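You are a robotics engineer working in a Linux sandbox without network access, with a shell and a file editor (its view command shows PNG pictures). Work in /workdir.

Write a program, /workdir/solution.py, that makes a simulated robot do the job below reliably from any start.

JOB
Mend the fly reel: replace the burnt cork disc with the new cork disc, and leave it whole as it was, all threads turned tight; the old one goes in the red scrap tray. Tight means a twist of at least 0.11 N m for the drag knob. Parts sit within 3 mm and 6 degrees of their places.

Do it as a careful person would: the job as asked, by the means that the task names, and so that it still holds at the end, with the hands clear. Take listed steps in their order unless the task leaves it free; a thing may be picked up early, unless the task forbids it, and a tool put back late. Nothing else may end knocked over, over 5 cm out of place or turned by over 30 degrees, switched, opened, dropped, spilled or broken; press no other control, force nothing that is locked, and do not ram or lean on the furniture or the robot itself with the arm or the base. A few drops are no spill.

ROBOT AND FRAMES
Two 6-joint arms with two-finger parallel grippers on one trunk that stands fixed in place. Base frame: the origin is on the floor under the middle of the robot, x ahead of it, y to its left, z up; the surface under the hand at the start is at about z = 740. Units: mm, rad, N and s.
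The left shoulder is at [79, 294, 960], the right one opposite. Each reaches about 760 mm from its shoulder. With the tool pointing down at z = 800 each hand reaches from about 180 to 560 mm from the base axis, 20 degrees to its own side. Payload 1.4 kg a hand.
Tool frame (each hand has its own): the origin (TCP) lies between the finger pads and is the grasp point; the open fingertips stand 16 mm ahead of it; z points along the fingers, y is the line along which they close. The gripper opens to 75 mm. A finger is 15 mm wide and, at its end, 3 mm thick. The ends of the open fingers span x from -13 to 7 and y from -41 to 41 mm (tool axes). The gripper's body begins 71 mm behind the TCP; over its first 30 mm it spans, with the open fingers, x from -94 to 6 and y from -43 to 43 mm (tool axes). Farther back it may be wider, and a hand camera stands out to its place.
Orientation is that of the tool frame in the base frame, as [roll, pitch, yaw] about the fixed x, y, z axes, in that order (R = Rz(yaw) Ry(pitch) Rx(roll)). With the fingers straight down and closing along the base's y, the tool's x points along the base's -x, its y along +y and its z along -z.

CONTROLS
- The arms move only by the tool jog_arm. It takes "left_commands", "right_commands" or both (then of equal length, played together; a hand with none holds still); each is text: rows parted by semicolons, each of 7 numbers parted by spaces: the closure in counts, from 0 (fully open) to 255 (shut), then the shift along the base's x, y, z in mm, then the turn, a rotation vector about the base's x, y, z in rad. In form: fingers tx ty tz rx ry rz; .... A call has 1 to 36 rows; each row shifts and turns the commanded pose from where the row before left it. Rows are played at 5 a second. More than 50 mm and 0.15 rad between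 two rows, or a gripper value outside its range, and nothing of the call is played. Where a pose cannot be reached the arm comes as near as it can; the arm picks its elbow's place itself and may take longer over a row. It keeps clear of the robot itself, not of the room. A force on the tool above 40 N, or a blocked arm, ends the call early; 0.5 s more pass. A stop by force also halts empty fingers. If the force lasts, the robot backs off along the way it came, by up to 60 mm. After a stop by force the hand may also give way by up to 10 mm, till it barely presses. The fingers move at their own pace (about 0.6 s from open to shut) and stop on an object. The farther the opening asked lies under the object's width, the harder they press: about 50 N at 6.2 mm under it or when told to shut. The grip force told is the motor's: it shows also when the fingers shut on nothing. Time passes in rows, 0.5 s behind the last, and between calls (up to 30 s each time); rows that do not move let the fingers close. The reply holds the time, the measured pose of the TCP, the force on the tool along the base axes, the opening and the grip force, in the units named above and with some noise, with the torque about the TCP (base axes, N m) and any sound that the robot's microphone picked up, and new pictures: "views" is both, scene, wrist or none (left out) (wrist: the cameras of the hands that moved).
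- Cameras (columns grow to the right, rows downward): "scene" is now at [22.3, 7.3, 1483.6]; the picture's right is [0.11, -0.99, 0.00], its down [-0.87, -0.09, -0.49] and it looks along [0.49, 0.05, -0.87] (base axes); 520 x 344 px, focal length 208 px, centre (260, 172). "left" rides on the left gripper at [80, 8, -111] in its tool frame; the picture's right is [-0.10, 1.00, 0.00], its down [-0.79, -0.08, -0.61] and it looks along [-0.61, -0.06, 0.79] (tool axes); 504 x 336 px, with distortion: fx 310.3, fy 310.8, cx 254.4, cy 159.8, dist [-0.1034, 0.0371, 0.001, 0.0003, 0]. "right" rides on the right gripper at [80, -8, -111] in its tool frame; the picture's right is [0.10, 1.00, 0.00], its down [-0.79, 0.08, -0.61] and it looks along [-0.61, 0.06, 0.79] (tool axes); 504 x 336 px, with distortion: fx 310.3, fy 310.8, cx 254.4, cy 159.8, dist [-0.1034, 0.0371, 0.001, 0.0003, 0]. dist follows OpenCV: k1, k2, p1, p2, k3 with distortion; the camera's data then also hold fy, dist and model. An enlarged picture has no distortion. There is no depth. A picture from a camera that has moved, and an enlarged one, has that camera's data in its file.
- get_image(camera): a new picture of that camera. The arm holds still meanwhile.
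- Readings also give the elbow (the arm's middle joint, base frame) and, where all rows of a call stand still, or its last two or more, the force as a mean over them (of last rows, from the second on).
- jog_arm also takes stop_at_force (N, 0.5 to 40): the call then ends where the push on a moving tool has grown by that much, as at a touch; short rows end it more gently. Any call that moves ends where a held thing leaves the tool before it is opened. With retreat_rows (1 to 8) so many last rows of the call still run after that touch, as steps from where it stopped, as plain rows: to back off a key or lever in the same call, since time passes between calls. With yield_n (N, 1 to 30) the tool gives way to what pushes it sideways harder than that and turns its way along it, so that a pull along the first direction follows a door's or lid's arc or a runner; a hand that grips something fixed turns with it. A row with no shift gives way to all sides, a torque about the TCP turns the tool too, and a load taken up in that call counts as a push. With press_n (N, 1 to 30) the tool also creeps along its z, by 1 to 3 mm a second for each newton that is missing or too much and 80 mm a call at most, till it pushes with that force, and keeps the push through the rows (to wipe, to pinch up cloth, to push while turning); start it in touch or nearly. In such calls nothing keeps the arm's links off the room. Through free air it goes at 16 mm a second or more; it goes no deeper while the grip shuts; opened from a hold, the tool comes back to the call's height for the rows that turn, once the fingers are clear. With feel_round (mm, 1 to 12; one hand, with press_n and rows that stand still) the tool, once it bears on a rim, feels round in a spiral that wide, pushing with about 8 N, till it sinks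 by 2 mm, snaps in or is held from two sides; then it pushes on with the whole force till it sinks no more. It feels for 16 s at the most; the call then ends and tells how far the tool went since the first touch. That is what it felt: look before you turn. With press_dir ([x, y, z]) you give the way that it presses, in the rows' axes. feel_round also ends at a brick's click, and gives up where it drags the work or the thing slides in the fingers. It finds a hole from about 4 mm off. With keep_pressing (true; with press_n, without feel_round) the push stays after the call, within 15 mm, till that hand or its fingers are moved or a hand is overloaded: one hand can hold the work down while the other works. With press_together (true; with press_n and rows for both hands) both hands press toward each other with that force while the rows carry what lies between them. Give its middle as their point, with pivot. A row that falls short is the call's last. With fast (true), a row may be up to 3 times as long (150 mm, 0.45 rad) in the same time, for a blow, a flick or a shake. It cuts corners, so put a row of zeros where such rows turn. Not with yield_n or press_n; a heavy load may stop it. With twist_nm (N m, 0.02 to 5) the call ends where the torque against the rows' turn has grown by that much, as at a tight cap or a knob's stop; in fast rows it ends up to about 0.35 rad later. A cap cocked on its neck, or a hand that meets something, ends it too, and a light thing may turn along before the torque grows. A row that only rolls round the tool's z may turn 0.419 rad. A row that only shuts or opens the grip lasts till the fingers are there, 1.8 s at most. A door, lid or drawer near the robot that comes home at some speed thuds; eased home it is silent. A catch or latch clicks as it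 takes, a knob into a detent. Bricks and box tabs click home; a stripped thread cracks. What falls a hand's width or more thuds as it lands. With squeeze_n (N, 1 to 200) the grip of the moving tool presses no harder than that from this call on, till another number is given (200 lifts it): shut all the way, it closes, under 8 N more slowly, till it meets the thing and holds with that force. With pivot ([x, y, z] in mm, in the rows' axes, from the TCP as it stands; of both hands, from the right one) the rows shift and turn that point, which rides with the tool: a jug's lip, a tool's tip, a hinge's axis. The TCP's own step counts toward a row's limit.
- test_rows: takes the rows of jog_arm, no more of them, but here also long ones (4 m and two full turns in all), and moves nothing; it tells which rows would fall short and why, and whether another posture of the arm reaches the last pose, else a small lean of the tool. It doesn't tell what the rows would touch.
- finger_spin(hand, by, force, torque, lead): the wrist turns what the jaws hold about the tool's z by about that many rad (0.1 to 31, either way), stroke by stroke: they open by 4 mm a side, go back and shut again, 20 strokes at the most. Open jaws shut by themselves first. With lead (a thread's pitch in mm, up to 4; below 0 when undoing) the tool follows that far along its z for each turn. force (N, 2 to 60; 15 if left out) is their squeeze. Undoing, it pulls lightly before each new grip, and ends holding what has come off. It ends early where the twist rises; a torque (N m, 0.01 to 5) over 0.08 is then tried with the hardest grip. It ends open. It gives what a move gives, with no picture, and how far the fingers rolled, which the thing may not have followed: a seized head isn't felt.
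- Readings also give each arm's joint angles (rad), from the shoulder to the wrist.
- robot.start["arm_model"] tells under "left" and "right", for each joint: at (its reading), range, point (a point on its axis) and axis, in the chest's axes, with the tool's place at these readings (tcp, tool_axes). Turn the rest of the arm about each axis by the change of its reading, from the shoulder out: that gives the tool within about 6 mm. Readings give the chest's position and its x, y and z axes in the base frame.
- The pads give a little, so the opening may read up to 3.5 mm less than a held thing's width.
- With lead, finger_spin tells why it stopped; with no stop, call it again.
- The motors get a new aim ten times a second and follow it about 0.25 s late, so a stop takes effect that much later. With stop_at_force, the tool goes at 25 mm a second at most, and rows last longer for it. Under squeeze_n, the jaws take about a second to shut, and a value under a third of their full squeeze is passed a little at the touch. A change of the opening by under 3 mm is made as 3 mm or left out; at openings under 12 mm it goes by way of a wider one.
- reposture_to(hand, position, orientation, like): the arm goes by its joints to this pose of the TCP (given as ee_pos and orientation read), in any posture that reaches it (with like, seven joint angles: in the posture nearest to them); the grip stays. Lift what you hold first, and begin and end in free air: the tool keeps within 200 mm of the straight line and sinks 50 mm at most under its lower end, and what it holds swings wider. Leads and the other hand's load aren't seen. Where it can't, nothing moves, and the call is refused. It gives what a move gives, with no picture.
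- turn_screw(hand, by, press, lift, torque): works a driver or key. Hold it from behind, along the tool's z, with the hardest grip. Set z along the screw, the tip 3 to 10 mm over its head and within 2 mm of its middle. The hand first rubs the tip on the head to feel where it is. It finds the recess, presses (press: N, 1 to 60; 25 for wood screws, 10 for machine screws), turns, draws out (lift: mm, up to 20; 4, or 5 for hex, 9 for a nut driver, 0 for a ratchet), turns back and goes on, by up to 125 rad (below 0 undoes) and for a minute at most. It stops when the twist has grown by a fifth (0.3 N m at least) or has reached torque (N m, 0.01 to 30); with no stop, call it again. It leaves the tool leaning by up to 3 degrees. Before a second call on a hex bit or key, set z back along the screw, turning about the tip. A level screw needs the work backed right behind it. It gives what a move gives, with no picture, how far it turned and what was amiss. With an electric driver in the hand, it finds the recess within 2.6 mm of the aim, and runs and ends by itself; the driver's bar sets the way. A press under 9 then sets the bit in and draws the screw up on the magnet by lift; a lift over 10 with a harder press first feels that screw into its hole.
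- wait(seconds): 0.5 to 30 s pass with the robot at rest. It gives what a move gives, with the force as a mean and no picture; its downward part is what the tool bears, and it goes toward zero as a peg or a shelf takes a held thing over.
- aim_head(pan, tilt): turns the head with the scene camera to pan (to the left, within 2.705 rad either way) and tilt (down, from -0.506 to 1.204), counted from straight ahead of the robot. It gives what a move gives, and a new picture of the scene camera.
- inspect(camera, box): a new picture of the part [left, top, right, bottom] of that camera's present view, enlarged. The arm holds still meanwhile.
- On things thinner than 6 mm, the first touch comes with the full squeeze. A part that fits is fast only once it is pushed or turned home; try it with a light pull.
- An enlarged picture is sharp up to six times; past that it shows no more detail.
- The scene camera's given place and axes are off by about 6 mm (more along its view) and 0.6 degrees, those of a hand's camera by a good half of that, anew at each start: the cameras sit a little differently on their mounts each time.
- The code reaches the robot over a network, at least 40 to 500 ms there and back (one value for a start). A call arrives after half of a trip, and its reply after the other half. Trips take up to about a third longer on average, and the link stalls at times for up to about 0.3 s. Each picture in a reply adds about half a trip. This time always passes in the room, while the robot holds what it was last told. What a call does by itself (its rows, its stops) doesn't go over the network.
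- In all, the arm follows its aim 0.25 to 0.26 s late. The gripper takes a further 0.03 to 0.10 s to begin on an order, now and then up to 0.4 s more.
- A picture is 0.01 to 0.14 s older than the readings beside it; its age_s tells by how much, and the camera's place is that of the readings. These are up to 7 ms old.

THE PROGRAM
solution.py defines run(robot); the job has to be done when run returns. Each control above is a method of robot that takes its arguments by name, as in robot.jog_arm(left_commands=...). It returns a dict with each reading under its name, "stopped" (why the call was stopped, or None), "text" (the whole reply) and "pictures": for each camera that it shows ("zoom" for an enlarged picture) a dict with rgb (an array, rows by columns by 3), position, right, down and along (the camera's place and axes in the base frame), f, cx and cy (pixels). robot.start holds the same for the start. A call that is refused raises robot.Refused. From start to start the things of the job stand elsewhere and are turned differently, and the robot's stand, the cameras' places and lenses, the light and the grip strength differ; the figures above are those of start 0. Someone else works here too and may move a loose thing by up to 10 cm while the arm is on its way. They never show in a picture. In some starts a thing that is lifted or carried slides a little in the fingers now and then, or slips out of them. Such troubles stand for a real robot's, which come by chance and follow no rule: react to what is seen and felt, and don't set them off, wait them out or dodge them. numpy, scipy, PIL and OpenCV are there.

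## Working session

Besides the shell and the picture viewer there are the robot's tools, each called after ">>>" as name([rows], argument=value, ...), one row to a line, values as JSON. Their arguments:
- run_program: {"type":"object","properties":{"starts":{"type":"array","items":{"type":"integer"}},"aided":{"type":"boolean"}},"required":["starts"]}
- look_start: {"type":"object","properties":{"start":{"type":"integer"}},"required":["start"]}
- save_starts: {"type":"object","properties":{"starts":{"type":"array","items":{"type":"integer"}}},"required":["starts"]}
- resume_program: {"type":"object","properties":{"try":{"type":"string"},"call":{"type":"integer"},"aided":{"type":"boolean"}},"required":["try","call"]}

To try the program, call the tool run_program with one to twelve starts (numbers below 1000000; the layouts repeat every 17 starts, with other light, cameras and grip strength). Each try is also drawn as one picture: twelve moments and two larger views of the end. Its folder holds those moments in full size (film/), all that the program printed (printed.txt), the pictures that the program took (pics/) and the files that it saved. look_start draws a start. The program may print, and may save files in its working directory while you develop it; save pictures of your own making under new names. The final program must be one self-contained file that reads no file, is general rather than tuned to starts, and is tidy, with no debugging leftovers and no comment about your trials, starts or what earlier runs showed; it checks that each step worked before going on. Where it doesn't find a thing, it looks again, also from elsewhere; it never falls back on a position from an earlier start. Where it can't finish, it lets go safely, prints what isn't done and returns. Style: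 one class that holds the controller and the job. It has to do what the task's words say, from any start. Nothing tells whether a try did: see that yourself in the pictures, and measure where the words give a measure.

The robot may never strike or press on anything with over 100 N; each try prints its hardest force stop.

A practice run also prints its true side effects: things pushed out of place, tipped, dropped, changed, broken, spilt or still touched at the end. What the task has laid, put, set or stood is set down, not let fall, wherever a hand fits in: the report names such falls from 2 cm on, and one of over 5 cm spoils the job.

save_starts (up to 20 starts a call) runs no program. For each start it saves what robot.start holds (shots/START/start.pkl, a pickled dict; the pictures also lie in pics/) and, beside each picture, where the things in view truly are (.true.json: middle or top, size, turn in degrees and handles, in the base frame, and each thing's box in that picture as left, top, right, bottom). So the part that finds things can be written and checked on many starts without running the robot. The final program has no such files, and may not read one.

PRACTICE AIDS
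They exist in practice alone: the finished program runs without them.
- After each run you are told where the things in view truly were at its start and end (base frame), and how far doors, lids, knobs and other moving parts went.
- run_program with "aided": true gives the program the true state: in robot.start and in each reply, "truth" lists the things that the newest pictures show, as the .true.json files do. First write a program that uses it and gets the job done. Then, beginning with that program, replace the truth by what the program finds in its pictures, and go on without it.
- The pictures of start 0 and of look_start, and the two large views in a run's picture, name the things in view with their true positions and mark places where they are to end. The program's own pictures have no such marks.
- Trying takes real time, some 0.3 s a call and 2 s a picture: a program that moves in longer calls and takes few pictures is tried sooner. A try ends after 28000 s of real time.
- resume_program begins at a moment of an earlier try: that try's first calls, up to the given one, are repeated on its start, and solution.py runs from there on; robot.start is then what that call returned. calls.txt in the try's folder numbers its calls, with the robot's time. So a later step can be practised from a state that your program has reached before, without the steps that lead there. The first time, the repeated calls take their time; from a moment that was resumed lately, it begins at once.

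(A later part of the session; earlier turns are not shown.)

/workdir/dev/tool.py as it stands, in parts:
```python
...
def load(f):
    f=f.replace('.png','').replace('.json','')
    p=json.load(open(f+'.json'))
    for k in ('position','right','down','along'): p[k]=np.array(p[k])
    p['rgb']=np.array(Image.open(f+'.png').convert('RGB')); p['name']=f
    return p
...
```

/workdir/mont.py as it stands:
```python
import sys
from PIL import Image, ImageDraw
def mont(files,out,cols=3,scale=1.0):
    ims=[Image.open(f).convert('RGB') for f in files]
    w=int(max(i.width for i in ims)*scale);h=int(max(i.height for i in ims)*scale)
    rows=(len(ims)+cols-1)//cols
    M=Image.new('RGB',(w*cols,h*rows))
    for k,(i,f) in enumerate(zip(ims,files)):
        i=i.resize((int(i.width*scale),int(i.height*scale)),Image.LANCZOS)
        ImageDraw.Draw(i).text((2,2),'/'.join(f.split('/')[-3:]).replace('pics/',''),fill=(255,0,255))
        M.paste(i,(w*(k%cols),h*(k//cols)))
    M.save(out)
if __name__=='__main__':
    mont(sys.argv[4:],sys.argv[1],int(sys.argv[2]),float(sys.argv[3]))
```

```bash
cd /workdir && cat dev/devtail.py dev/build.sh dev/e9.py dev/replay.py dev/s3.py
```

```text
import pickle, traceback
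np.set_printoptions(precision=2,suppress=True,linewidth=200)
class Dev(ReelMender):
    def __init__(s,robot):
        s.log=[]; s.truth={}; s.out=open('out.txt','w'); s.fits=[]; super().__init__(robot); s.note(robot.start,'start',{})
    def note(s,o,name,kw):
        for t in (o.get('truth') or []): s.truth[t['name']]=t
        s.log.append((len(s.log),name,kw,{k:(v if k!='pictures' else {c:{a:b for a,b in p.items() if a!='rgb'} for c,p in v.items()}) for k,v in o.items() if k!='text' or name!='inspect'},
          dict(offsets=dict(s.offsets),shift=dict(s.shift),mount=dict(s.mount),hand=s.hand,held=s.held,hold=s.hold,stack=list(s.stack),places=dict(s.places),head=s.head)))
    def call(s,name,**kw):
        o=super().call(name,**kw); s.note(o,name,kw)
        if o['stopped']: s.p('  STOP',name,o['stopped'])
        L=[l for l in o['text'].split('\n') if not l.startswith(('left','right','time','chest','head','stop')) and l.strip()]
        if name=='jog_arm' and L: s.p('   TEXT',L)
        return o
    def p(s,*a): print(len(s.log)-1,*a,file=s.out,flush=True)
    def show(s,tag=''):
        o=s.now; h=s.hand; T=s.tool()
        s.p(tag,'t',o['time_s'],T[:3,3],np.degrees(Rotation.from_matrix(T[:3,:3]@np.diag([-1.,1,-1])).as_euler('xyz')),'F',o[h+'_ft_force'],'T',o[h+'_torque'],'gap',o[h+'_finger_gap'],o[h+'_gripper_force'])
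    def seen(s,name,v,G,q):
        s.fits.append((len(s.log)-1,name,G,q))
        s.p('  see',name,round(q,2),G[:3,3],np.degrees(G[:2,2]),round(np.degrees(yaw_of(G)),1),*(['in tool',(inv(v['tool'])@G)[:3,3]] if 'tool' in v else []))
    def tr(s,*names): s.p('   truth',[(n,s.truth[n]['centre'],s.truth[n]['yaw'],s.truth[n]['tilt']) for n in s.truth if any(k in n for k in names) and 'centre' in s.truth[n]])
    def save(s): pickle.dump((s.log,s.fits),open('log.pkl','wb'))
    def true_pose(s,n):
        t=s.truth[n]; return upright(t['centre'][:2]+[t['foot_top_z'][0]],np.radians(t['yaw']))
def run(robot):
    d=Dev(robot)
    try: experiment(d)
    except Exception: traceback.print_exc(file=d.out); traceback.print_exc()
    finally: d.save(); d.out.flush()
def experiment(d): d.mend()
#!/bin/bash
# build.sh [experiment]  -> dev solution;  build.sh final -> clean solution
cd /workdir/dev
if [ "$1" = final ]; then grep -v '#DEV' job.py > ../solution.py; else cat job.py devtail.py $1 > ../solution.py; fi
python3 -m py_compile ../solution.py && rm -rf ../__pycache__
def experiment(d):
    for h in d.hands: d.hand=h; d.park()
    d.hand=None
    d.call('get_image',camera='scene')
    d.places['reel']=d.true_pose('reel spool'); d.places['reel'][2,3]=TABLE
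    d.places['new cork']=d.true_pose('new cork disc')
    d.use('left'); d.calibrate(); d.unscrew()
    for n,p in (('knob',(315,260)),('spool',(330,150)),('plate',(320,350))):
        d.pick(n); d.lay(np.r_[p,TABLE])
    d.pick('burnt cork'); d.lay(np.array([320,-95,TABLE]))
    for n in ('new cork','plate','spool','knob'):
        d.pick(n); d.put_on(n)
    d.fingers(38); d.close_in('knob',20.5,d.bearing(d.places['reel'][:3,3])+1.7)
    for k in range(10): d.stroke(-3.4)
    for k in range(8): d.stroke(-.8,pace=.06)
    d.look('reel'); d.tr('knob','frame','spool'); d.park()
"""dev-only: rebuild views of a run offline; free-dimension fits with Core-style shapes"""
import sys,glob,pickle,os
sys.path.insert(0,'/workdir/dev')
import job
from job import *
Core=ReelMender
from PIL import Image
from scipy.optimize import least_squares
np.set_printoptions(precision=2,suppress=True,linewidth=200)
class Fake: pass
def open_run(d,cls=None):
    d=d if d[0]=='/' else '/workdir/runs/'+d; log,fits=pickle.load(open(d+'/log.pkl','rb'))
    files=sorted(f for f in glob.glob(d+'/pics/*.png') if not os.path.basename(f).startswith('000'))
    files.sort(key=lambda f:int(os.path.basename(f).split('_')[0])); k=0
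    for c,p in log[0][3]['pictures'].items():
        if os.path.exists(f'{d}/pics/000_{c}.png'): p['rgb']=np.array(Image.open(f'{d}/pics/000_{c}.png').convert('RGB'))
    for e in log[1:]:
        for c,p in (e[3].get('pictures') or {}).items():
            p['file']=files[k] if k<len(files) else None; k+=1
    r=Fake(); r.start=log[0][3]; c=(cls or ReelMender)(r); c.log=log; c.fits=fits; c.dir=d
    c.p=c.seen=c.show=c.tr=lambda *a,**k:None
    c.truth={}
    for e in log:
        for t in e[3].get('truth') or []: c.truth.setdefault(t['name'],t)
    return c
def get(c,n):
    """view of log entry n, with the controller's state of that time"""
    e=c.log[n]; p=dict(list(e[3]['pictures'].values())[0]); p['rgb']=np.array(Image.open(p['file']).convert('RGB'))
    c.now=[x[3] for x in c.log[:n+1] if 'left_ee_pos' in x[3]][-1]
    for k,x in e[4].items(): setattr(c,k,x.copy() if isinstance(x,(dict,list)) else x)
    v=c.view(p,e[2].get('camera') in('left','right')); v['n']=n; return v
def samples(shape,eye):
    P,T=[],[]
    for x,y,r,z,*a in shape.get('rings',()):
        a0,a1=np.radians(a) if a else (0,2*np.pi); n=int(shape.get('n',60)); t=a0+(np.arange(n)+.5)*(a1-a0)/n
        P.append(np.c_[x+r*np.cos(t),y+r*np.sin(t),0*t+z]); T.append(np.c_[-np.sin(t),np.cos(t),0*t])
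    L=[np.array(l,float) for l in shape.get('lines',())]
    for r,lo,hi in shape.get('flanks',()):
        for s in(-1,1):
            t=np.arctan2(eye[1],eye[0])+s*np.arccos(min(1,r/norm(eye[:2]))); L.append(np.array([[r*np.cos(t),r*np.sin(t),z] for z in(lo,hi)]))
    for l in L:
        for a,b in zip(l[:-1],l[1:]):
            P.append(a+np.outer((np.arange(10)+.5)/10,b-a)); T.append(np.tile((b-a)/norm(b-a),(10,1)))
    return np.vstack(P),np.vstack(T)
def pix(v,shape,F):
    eye=carry(inv(F),v['camera'][:3,3]); P,T=samples(shape,eye); return Core.project(v,carry(F,P)),P,T,eye
def match(v,shape,F,rng):
    uv,P,T,eye=pix(v,shape,F); t=Core.project(v,carry(F,P+.1*T))-uv; n=t[:,::-1]*[-1,1]/norm(t,axis=1)[:,None]
    H,W=v['free'].shape; ok=~Core.hidden(P,eye,shape.get('solids',()))&np.all((uv>3)&(uv<[W-4,H-4]),1)
    ok[ok]=v['free'][uv[ok,1].astype(int),uv[ok,0].astype(int)]>0
    s=np.arange(-rng,rng+.01,.25); X=(uv[:,None]+s[:,None]*n[:,None]-.5).astype(np.float32)
    gx,gy=[cv2.remap(g,X[...,0],X[...,1],cv2.INTER_CUBIC,borderMode=cv2.BORDER_REPLICATE) for g in v['slopes']]
    nx,ny=n.T[:,:,None,None]; gn,gt=norm(gx*nx+gy*ny,axis=2),norm(gx*ny-gy*nx,axis=2)
    pk=np.zeros_like(gn,bool); pk[:,1:-1]=(gn[:,1:-1]>=gn[:,:-2])&(gn[:,1:-1]>gn[:,2:])
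    sc=np.where(pk&(gn>2*gt)&(gn>2.5),np.minimum(gn,15)*np.exp(-.5*(s/(rng*.6))**2),0)
    return ok&(sc.max(1)>0),uv+s[sc.argmax(1)][:,None]*n,n,ok
def bump(F,x): return pose(turn(x[3:]/100)@F[:3,:3],F[:3,3]+x[:3])
def ba(models,dm,free,views,Fs,rngs=(8,6,4,3,2,2),sd=(3,3,3,.4,.4,2)):
    dm=dict(dm); F0=list(Fs); X=np.zeros((len(views),6))
    if callable(models): models=[models]*len(views)
    for it,rng in enumerate(rngs):
        M=[match(v,m(dm),bump(F,x),rng) for v,F,x,m in zip(views,F0,X,models)]; fr=free if it else []
        def un(x): return {**dm,**dict(zip(fr,x[:len(fr)]))},x[len(fr):].reshape(-1,6)
        def res(x):
            d,Y=un(x)
            return np.concatenate([((pix(v,mo(d),bump(F,y))[0]-m[1])*m[2]).sum(1)[m[0]] for v,F,y,m,mo in zip(views,F0,Y,M,models)]+[.05*(x[:len(fr)]-[dm[k] for k in fr]),(Y/sd).ravel()])
        r=least_squares(res,np.r_[[dm[k] for k in fr],X.ravel()],loss='cauchy',f_scale=rng/5,x_scale='jac',max_nfev=8); dm,X=un(r.x)
    print('med',np.median(abs(r.fun)).round(2),{k:round(float(dm[k]),2) for k in free})
    return dm,[bump(F,x) for F,x in zip(F0,X)]
def draw(v,shape,F,s=1.5):
    uv,P,T,eye=pix(v,shape,F); im=cv2.resize(v['rgb'],None,fx=s,fy=s,interpolation=cv2.INTER_CUBIC)
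    for u in uv[~Core.hidden(P,eye,shape.get('solids',()))]:
        if abs(u).max()<5000: cv2.circle(im,(int(u[0]*s),int(u[1]*s)),1,(255,0,255),-1)
    cv2.putText(im,str(v.get('n','')),(3,14),0,.5,(255,255,255)); return im
def sheet(ims,f='/tmp/a.png',cols=3):
    h=max(i.shape[0] for i in ims);w=max(i.shape[1] for i in ims); M=np.zeros((h*((len(ims)+cols-1)//cols),w*cols,3),np.uint8)
    for k,i in enumerate(ims): M[h*(k//cols):h*(k//cols)+i.shape[0],w*(k%cols):w*(k%cols)+i.shape[1]]=i
    Image.fromarray(M).save(f)
def onz(v,uv,z):
    d=np.c_[(np.atleast_2d(uv)-v['centre'])/v['f'],np.ones(len(np.atleast_2d(uv)))]@v['camera'][:3,:3].T; e=v['camera'][:3,3]
    return e+d*((z-e[2])/d[:,2])[:,None]
from replay import *
import time
class Off(ReelMender):
    def park(s): pass
    def call(s,*a,**k): return {'pictures':s.log[3][3]['pictures']}
    def enlarge(s,place,radius,scene=False):
        if radius>300: return s.V[4]
        best=min((8,9,10),key=lambda n:norm(s.project(s.V[n],place)[0]-[260,172])); 
        if norm(s.project(s.V[best],place)[0]-[260,172])>100: best=5 if place[1]>0 else 6
        return s.V[best]
ims=[]
for i in range(12):
    c=open_run(f'012_start{i}',Off); c.V={n:get(c,m) for n,m in((4,4),(5,5),(6,6),(8,7),(9,8),(10,9))}; v=c.survey()
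    for name,t,l in(('reel','reel spool',0),('new cork','new cork disc',16),('tray','scrap tray',0)):
        L=[]; c.seen=lambda n,v,G,q:L.append(f'{n.split()[-1]}/{q:.2f}'); t0=time.time(); ok=c.spot(name,v,l); T=c.truth[t]; P=c.places.get(name,np.eye(4))
        print(i,name,ok,L,P[:2,3]-T['centre'][:2],round(np.degrees(wrap(yaw_of(P)-np.radians(T['yaw'])))),round(time.time()-t0,1))
    pixels=(c.project(v,GRID)-.5).astype(np.float32); o=cv2.remap(v['rgb'],pixels[...,0],pixels[...,1],1); o[c.room==0]=o[c.room==0]//2+np.array([0,0,120],np.uint8)
    w=min(c.hands,key=lambda h:norm(c.shoulder(h)-c.places['reel'][:2,3]))
    for n,hs in(('burnt cork',c.hands),('knob',[w]),('spool',[w]),('plate',[w])):
        p=c.free_place(n,hs); c.stack.remove(n); c.places[n]=upright(p); cv2.circle(o,(int((p[1]+595)/CELL),int((p[0]-120)/CELL)),int(PARTS[n]['radius']/CELL),(255,0,255) if n[0]!='b' else(255,255,255),1)
    ims.append(cv2.resize(o[::-1,::-1],None,fx=1.1,fy=1.1))
sheet(ims)
```

View /workdir/start0/pics/000_scene.png

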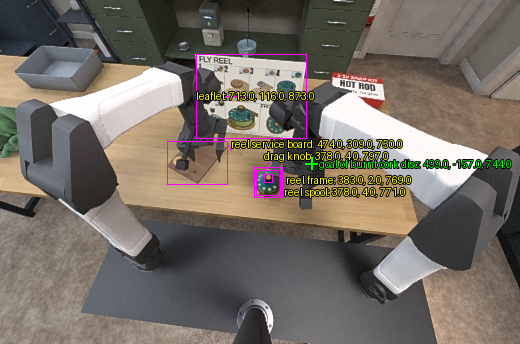

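```bash
cd /workdir && ls runs | tail -30; ls runs/011_start0; ls runs/011_start0/film; cat shots/0/pics/*scene*.true.json | python3 -c "
import json,sys
d=json.load(sys.stdin)
for t in (d if isinstance(d,list) else d.get('things',d)): print(t)
"
```

```text
002_start0
003_start0
004_start0
005_start0
005_start11
005_start2
005_start3
005_start9
006_start0
007_start0
008_start0
009_start0
010_start0
011_start0
012_start0
012_start1
012_start10
012_start11
012_start2
012_start3
012_start4
012_start5
012_start6
012_start7
012_start8
012_start9
013_start4
calls.txt
film
film.png
log.pkl
out.txt
pics
printed.txt
solution.py
00_0s.png
01_31s.png
02_79s.png
03_120s.png
04_179s.png
05_255s.png
06_355s.png
07_488s.png
08_670s.png
09_787s.png
10_921s.png
11_1052s.png
{'name': 'reel frame', 'centre': [383.0, 2.0, 769.0], 'size': [104.0, 116.0, 58.0], 'yaw': -111.0, 'tilt': 0, 'foot_top_z': [740.0, 798.0], 'box': [254, 167, 282, 197]}
{'name': 'new cork disc', 'centre': [434.0, 373.0, 760.0], 'size': [42.0, 42.0, 8.0], 'yaw': -114.0, 'tilt': 0, 'foot_top_z': [756.0, 764.0]}
{'name': 'reel spool', 'centre': [378.0, 4.0, 771.0], 'size': [92.0, 92.0, 44.0], 'yaw': -111.0, 'tilt': 0, 'foot_top_z': [749.0, 793.0], 'box': [256, 170, 280, 195]}
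{'name': 'drag knob', 'centre': [378.0, 4.0, 797.0], 'size': [28.0, 28.0, 18.0], 'yaw': -111.0, 'tilt': 0, 'foot_top_z': [788.0, 806.0], 'box': [264, 174, 272, 182]}
{'name': 'red scrap tray', 'top': [499.0, -157.0, 744.0], 'size': [100.0, 80.0], 'yaw': 96.0}
{'name': 'reel service board', 'centre': [474.0, 309.0, 750.0], 'size': [160.0, 200.0, 21.0], 'yaw': -114.0, 'tilt': 0, 'foot_top_z': [740.0, 761.0], 'box': [167, 141, 227, 184]}
{'name': 'scrap tray', 'centre': [499.0, -157.0, 751.0], 'size': [110.0, 90.0, 22.0], 'yaw': -84.0, 'tilt': 0, 'foot_top_z': [740.0, 762.0]}
{'name': 'leaflet', 'centre': [713.0, 116.0, 873.0], 'size': [420.0, 193.0, 265.0], 'yaw': -90.0, 'tilt': 0, 'foot_top_z': [740.0, 1005.0], 'box': [196, 54, 306, 138]}
```

```bash
cd /workdir && ls runs/012_start0/pics runs/002_start0/pics | head -60; cat runs/011_start0/printed.txt | head -30; cat dev/mont.py
```

```text
runs/002_start0/pics:
000_left.json
000_left.png
000_right.json
000_right.png
000_scene.json
000_scene.png
001_left.json
001_left.png
001_right.json
001_right.png
001_scene.json
001_scene.png
002_zoom.json
002_zoom.png
003_zoom.json
003_zoom.png
004_zoom.json
004_zoom.png
005_zoom.json
005_zoom.png
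006_zoom.json
006_zoom.png
007_zoom.json
007_zoom.png
008_zoom.json
008_zoom.png
009_zoom.json
009_zoom.png

runs/012_start0/pics:
000_left.json
000_left.png
000_right.json
000_right.png
000_scene.json
000_scene.png
004_scene.json
004_scene.png
005_zoom.json
005_zoom.png
006_zoom.json
006_zoom.png
007_zoom.json
007_zoom.png
008_zoom.json
008_zoom.png
009_zoom.json
009_zoom.png
010_zoom.json
010_zoom.pngcat: dev/mont.py: No such file or directory
```

View /workdir/runs/011_start0/film.png

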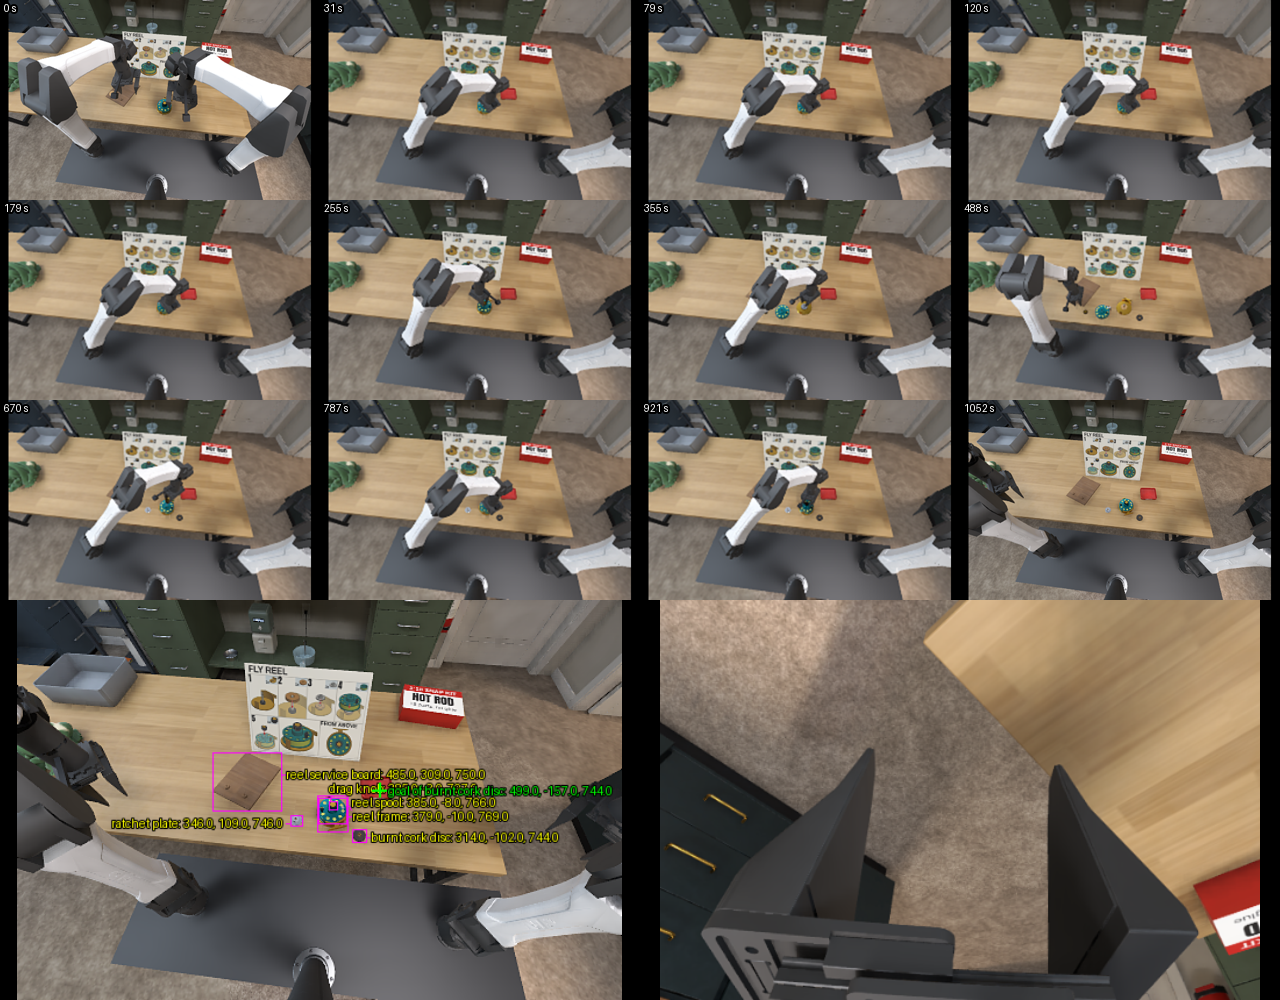

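```bash
cd /workdir && cat mont.py; python3 mont.py /tmp/a.png 3 0.9 runs/002_start0/pics/00[2-7]_zoom.png; sed -n 1,400p runs/011_start0/out.txt | cut -c1-210 | sed -n 60,140p
```

```text
import sys
from PIL import Image, ImageDraw
def mont(files,out,cols=3,scale=1.0):
    ims=[Image.open(f).convert('RGB') for f in files]
    w=int(max(i.width for i in ims)*scale);h=int(max(i.height for i in ims)*scale)
    rows=(len(ims)+cols-1)//cols
    M=Image.new('RGB',(w*cols,h*rows))
    for k,(i,f) in enumerate(zip(ims,files)):
        i=i.resize((int(i.width*scale),int(i.height*scale)),Image.LANCZOS)
        ImageDraw.Draw(i).text((2,2),'/'.join(f.split('/')[-3:]).replace('pics/',''),fill=(255,0,255))
        M.paste(i,(w*(k%cols),h*(k//cols)))
    M.save(out)
if __name__=='__main__':
    mont(sys.argv[4:],sys.argv[1],int(sys.argv[2]),float(sys.argv[3]))
133   see reel 0.84 [382.18  11.42 740.21] [ 0.03 -0.11] -110.4 in tool [ 2.23 -1.49 75.81]
136   see reel 0.8 [381.94  11.29 740.32] [ 0.  -0.1] -110.4 in tool [-0.68  0.34 72.69]
136    rise 5.41 [5.99 0.91]
136    truth [('reel frame', [381.0, 1.0, 769.0], -110.0, 0), ('reel spool', [376.0, 2.0, 771.0], -110.0, 0), ('drag knob', [375.0, 3.0, 802.0], 34.0, 0)]
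138 turned t 251.4 [381.18  10.99 811.45] [ 0.75  0.31 55.34] F [-2.7, 0.9, 10.1] T [-0.01, -0.32, -0.06] gap 26.5 49.5
147   see reel 0.81 [381.13  10.55 740.6 ] [ 0.   -0.11] -110.6 in tool [-1.48  0.56 73.06]
147    rise 5.95 [6.4  0.91]
147    truth [('reel frame', [381.0, 1.0, 769.0], -110.0, 0), ('reel spool', [376.0, 3.0, 771.0], -110.0, 0), ('drag knob', [376.0, 3.0, 803.0], -132.0, 0)]
149 turned t 272.2 [380.56  11.14 811.6 ] [ 0.56 -0.14 55.2 ] F [-2.8, 2.2, 8.3] T [-0.1, -0.1, -0.04] gap 26.6 49.8
151 PICK knob
153   see reel 0.81 [380.37  10.68 739.37] [0.03 0.06] -110.1 in tool [ 0.41 -0.78 74.17]
156   see reel 0.85 [379.92  10.02 740.77] [0.11 0.05] -110.5 in tool [-0.53 -1.34 92.72]
160   see reel 0.85 [379.66  10.09 740.7 ] [0.13 0.  ] -110.5 in tool [-0.5  -0.12 74.53]
161 gripped t 285.8 [379.99   9.8  814.91] [  0.07   0.06 -42.  ] F [2.9, -1.4, -0.2] T [-0.02, 0.04, 0.03] gap 26.5 23.0
162 lift t 286.8 [379.69  10.01 815.39] [  0.07   0.12 -42.  ] F [0.0, 0.1, -0.7] T [-0.01, 0.02, 0.0] gap 26.5 23.5
163 lift t 288.0 [379.82  11.94 822.95] [  0.09   0.64 -41.88] F [-6.8, 5.4, -1.2] T [-0.03, -0.03, 0.0] gap 26.5 23.1
164 lift t 289.1 [379.71   8.06 830.83] [ -0.18  -0.04 -42.11] F [-0.4, 1.3, -1.2] T [-0.03, -0.02, 0.0] gap 26.5 23.0
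165   see held knob 0.79 [379.59   8.35 810.11] [0.08 0.25] -110.5 in tool [ 0.14 -0.01 20.44]
165    truth [('reel frame', [381.0, 1.0, 769.0], -110.0, 0), ('drag knob', [375.0, 1.0, 818.0], 62.0, 0)]
165 LAY knob [315. 260. 740.]
169   see held knob 0.7 [314.05 262.22 769.38] [-0.29  0.2 ] -110.5 in tool [ 2.3   0.03 21.96]
172 pressed t 298.6 [315.73 258.88 762.48] [  0.13   0.14 -42.23] F [-0.5, 0.4, 2.0] T [-0.06, -0.02, -0.02] gap 26.5 22.4
174 open t 300.9 [315.62 258.87 762.55] [  0.13   0.25 -42.23] F [-0.1, 1.1, 0.2] T [0.0, -0.02, -0.01] gap 35.5 0.1
176   see knob 0.81 [314.77 259.77 738.75] [ 0.01 -0.02] -110.6 in tool [-0.72  0.74 46.38]
176    truth [('drag knob', [311.0, 251.0, 749.0], 63.0, 0)]
176 PICK spool
180   see reel 0.9 [379.92  10.44 739.96] [0.06 0.03] -110.4 in tool [ 2.07 -1.92 98.04]
187   see reel 0.81 [381.28  11.8  741.35] [0.12 0.02] -110.1 in tool [ 1.95  0.82 74.34]
190   see reel 0.8 [381.31  11.96 741.27] [0.11 0.01] -110.1 in tool [-0.31  0.59 73.89]
197   see reel 0.78 [381.03  11.69 741.22] [0.1 0. ] -110.1 in tool [-1.14 -0.52 54.11]
198 gripped t 323.6 [381.63  12.49 795.33] [ -0.1    0.11 -75.98] F [-2.3, 1.2, -0.5] T [0.04, -0.01, -0.03] gap 33.1 38.2
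199 lift t 325.2 [381.44  13.4  807.66] [ -0.47   0.64 -75.96] F [-1.3, 0.7, -2.5] T [-0.01, -0.02, -0.01] gap 33.1 38.0
200 lift t 327.2 [380.36  13.76 833.3 ] [ -0.26   0.35 -76.02] F [-0.8, 0.4, -1.9] T [-0.03, 0.01, 0.0] gap 33.1 38.4
201 lift t 329.1 [382.22  11.8  854.65] [ -0.15   0.11 -76.03] F [-1.3, 1.0, -2.3] T [-0.03, 0.02, -0.01] gap 33.1 38.5
202   see held spool 0.84 [382.26  10.88 808.77] [ 0.12 -0.1 ] -110.2 in tool [-1.09 -0.12 45.91]
202    truth [('reel frame', [381.0, 1.0, 769.0], -110.0, 0), ('reel spool', [377.0, 2.0, 830.0], -110.0, 0)]
202 LAY spool [330. 150. 740.]
206   see held spool 0.85 [330.43 149.82 771.54] [-0.26  0.37] -110.1 in tool [-1.19 -0.25 45.93]
208 pressed t 336.8 [328.4  150.55 784.76] [  0.05  -0.04 -76.03] F [0.8, 0.0, 0.3] T [0.04, 0.06, -0.02] gap 33.1 38.2
210 open t 338.9 [328.22 151.57 785.02] [ -0.06   0.08 -75.91] F [0.4, -0.8, -1.2] T [-0.02, 0.04, 0.0] gap 42.1 0.1
212   see spool 0.77 [328.25 151.25 738.54] [ 0.09 -0.03] -110.1 in tool [-1.45  0.29 70.97]
212    truth [('reel spool', [324.0, 141.0, 762.0], -110.0, 0)]
212 PICK plate
216   see reel 0.8 [379.27  10.99 741.15] [0.08 0.01] -110.5 in tool [ 1.15 -3.6  96.76]
223   see reel 0.75 [380.44  11.7  741.2 ] [0.05 0.05] -110.5 in tool [-1.27  1.27 60.7 ]
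230   see reel 0.78 [380.45  11.46 741.24] [0.07 0.05] -110.4 in tool [-0.93 -0.59 59.8 ]
237   see reel 0.78 [379.85  11.08 741.13] [ 0.04 -0.01] -110.5 in tool [-0.13 -0.26 43.37]
238 gripped t 363.4 [380.59  10.77 784.99] [ -0.05  -0.04 -42.  ] F [-3.6, 2.4, 0.4] T [-0.04, -0.03, 0.03] gap 18.4 22.0
239 lift t 364.9 [379.88  11.16 794.17] [ -0.03   0.36 -42.11] F [1.6, -2.5, -1.5] T [-0.02, -0.04, -0.01] gap 18.4 22.0
240 lift t 366.7 [380.42  10.64 813.57] [ -0.05   0.24 -41.83] F [-2.2, 2.2, -1.6] T [-0.02, -0.04, -0.03] gap 18.4 22.4
241 lift t 368.1 [380.65  10.4  830.4 ] [ -0.07  -0.33 -41.88] F [-5.6, 5.2, -0.8] T [0.04, 0.01, -0.03] gap 18.4 22.7
242   see held plate 0.73 [380.44  10.78 807.01] [-0.23  0.11] -110.2 in tool [ 0.69  0.07 23.4 ]
242    truth [('reel frame', [381.0, 2.0, 769.0], -110.0, 0), ('ratchet plate', [376.0, 3.0, 811.0], -111.0, 0)]
242 LAY plate [320. 350. 740.]
244   STOP jog_arm stopped in row 6 (left hand): the held thing left the tool; the commanded pose is now the measured one
244    TEXT ['stopped in row 6 (left hand): the held thing left the tool; the commanded pose is now the measured one']
246   see held plate 0.03 [324.23 349.88 768.45] [-0.12  0.03] -110.2 in tool [-1.97  2.81 24.04]
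249 pressed t 379.6 [316.98 348.5  764.55] [ -0.22  -0.07 -41.94] F [-0.6, -0.1, 1.1] T [0.05, -0.03, -0.05] gap 0.0 32.4
251 open t 381.8 [316.18 348.51 764.91] [ -0.33  -0.01 -41.83] F [-0.6, 0.7, -0.1] T [-0.02, -0.02, -0.02] gap 28.1 0.0
253   see plate 0.0 [316.79 347.93 742.5 ] [0. 0.] -110.4 in tool [-1.92  1.19 45.92]
253    truth [('ratchet plate', [355.0, 97.0, 760.0], -120.0, 65)]
253 PICK burnt cork
257   see reel 0.82 [379.21  11.53 741.27] [0.06 0.02] -110.7 in tool [ 2.41 -2.28 94.93]
262   see reel 0.79 [379.67  11.28 741.26] [0.03 0.05] -110.6 in tool [-1.28  0.41 49.  ]
267   see reel 0.77 [379.63  11.52 741.16] [0.03 0.05] -110.6 in tool [-0.03  0.49 29.12]
268 gripped t 399.6 [379.55  11.27 770.77] [  0.01   0.12 -42.11] F [-0.2, 0.8, 0.2] T [0.0, 0.02, -0.03] gap 40.9 13.0
269 lift t 401.4 [378.64  11.87 782.84] [  0.04   0.52 -42.11] F [0.0, 0.8, -1.6] T [-0.02, -0.03, 0.03] gap 40.9 12.1
270 lift t 403.4 [379.28  11.96 807.8 ] [  0.04   0.52 -42.11] F [0.1, 1.0, -1.3] T [-0.01, 0.0, 0.0] gap 40.9 13.0
271 lift t 405.1 [379.31  11.31 826.55] [  0.12  -0.17 -42.06] F [0.3, 0.1, -1.1] T [-0.01, -0.03, 0.02] gap 40.9 13.0
272   see held burnt cork 0.82 [379.42  11.14 808.8 ] [-0.24  0.32] -111.4 in tool [-0.41 -0.04 18.06]
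272    truth [('reel frame', [380.0, 2.0, 769.0], -110.0, 0), ('burnt cork disc', [375.0, 4.0, 812.0], -110.0, 0)]
272 LAY burnt cork [320. -95. 740.]
276   see held burnt cork 0.9 [318.59 -95.65 768.64] [-0.5   0.06] -39.6 in tool [-0.74 -0.14 18.41]
280 pressed t 416.1 [319.28 -95.99 759.44] [ 0.25  0.66 29.34] F [1.0, -1.1, 3.1] T [0.05, -0.02, 0.01] gap 40.7 12.8
282 open t 418.4 [319.08 -95.69 759.23] [ 0.25  0.71 29.22] F [-0.8, -0.2, 0.4] T [-0.04, 0.03, -0.01] gap 49.7 0.2
284   see burnt cork 0.88 [318.65 -95.2  742.11] [-0.07 -0.  ] -39.5 in tool [-1.09 -2.49 36.04]
284    truth [('burnt cork disc', [314.0, -102.0, 744.0], -40.0, 0)]
284 PICK new cork
288   see new cork 0.96 [438.49 381.36 754.35] [-0.01 -0.01] -114.0 in tool [-5.43 10.17 84.02]
294   see new cork 0.93 [438.76 381.03 753.99] [-0.03 -0.01] -114.0 in tool [ 0.04  0.09 37.8 ]
300   see new cork 0.85 [439.1  380.82 754.26] [-0.07 -0.03] -114.0 in tool [-0.9  -0.17 16.97]
```

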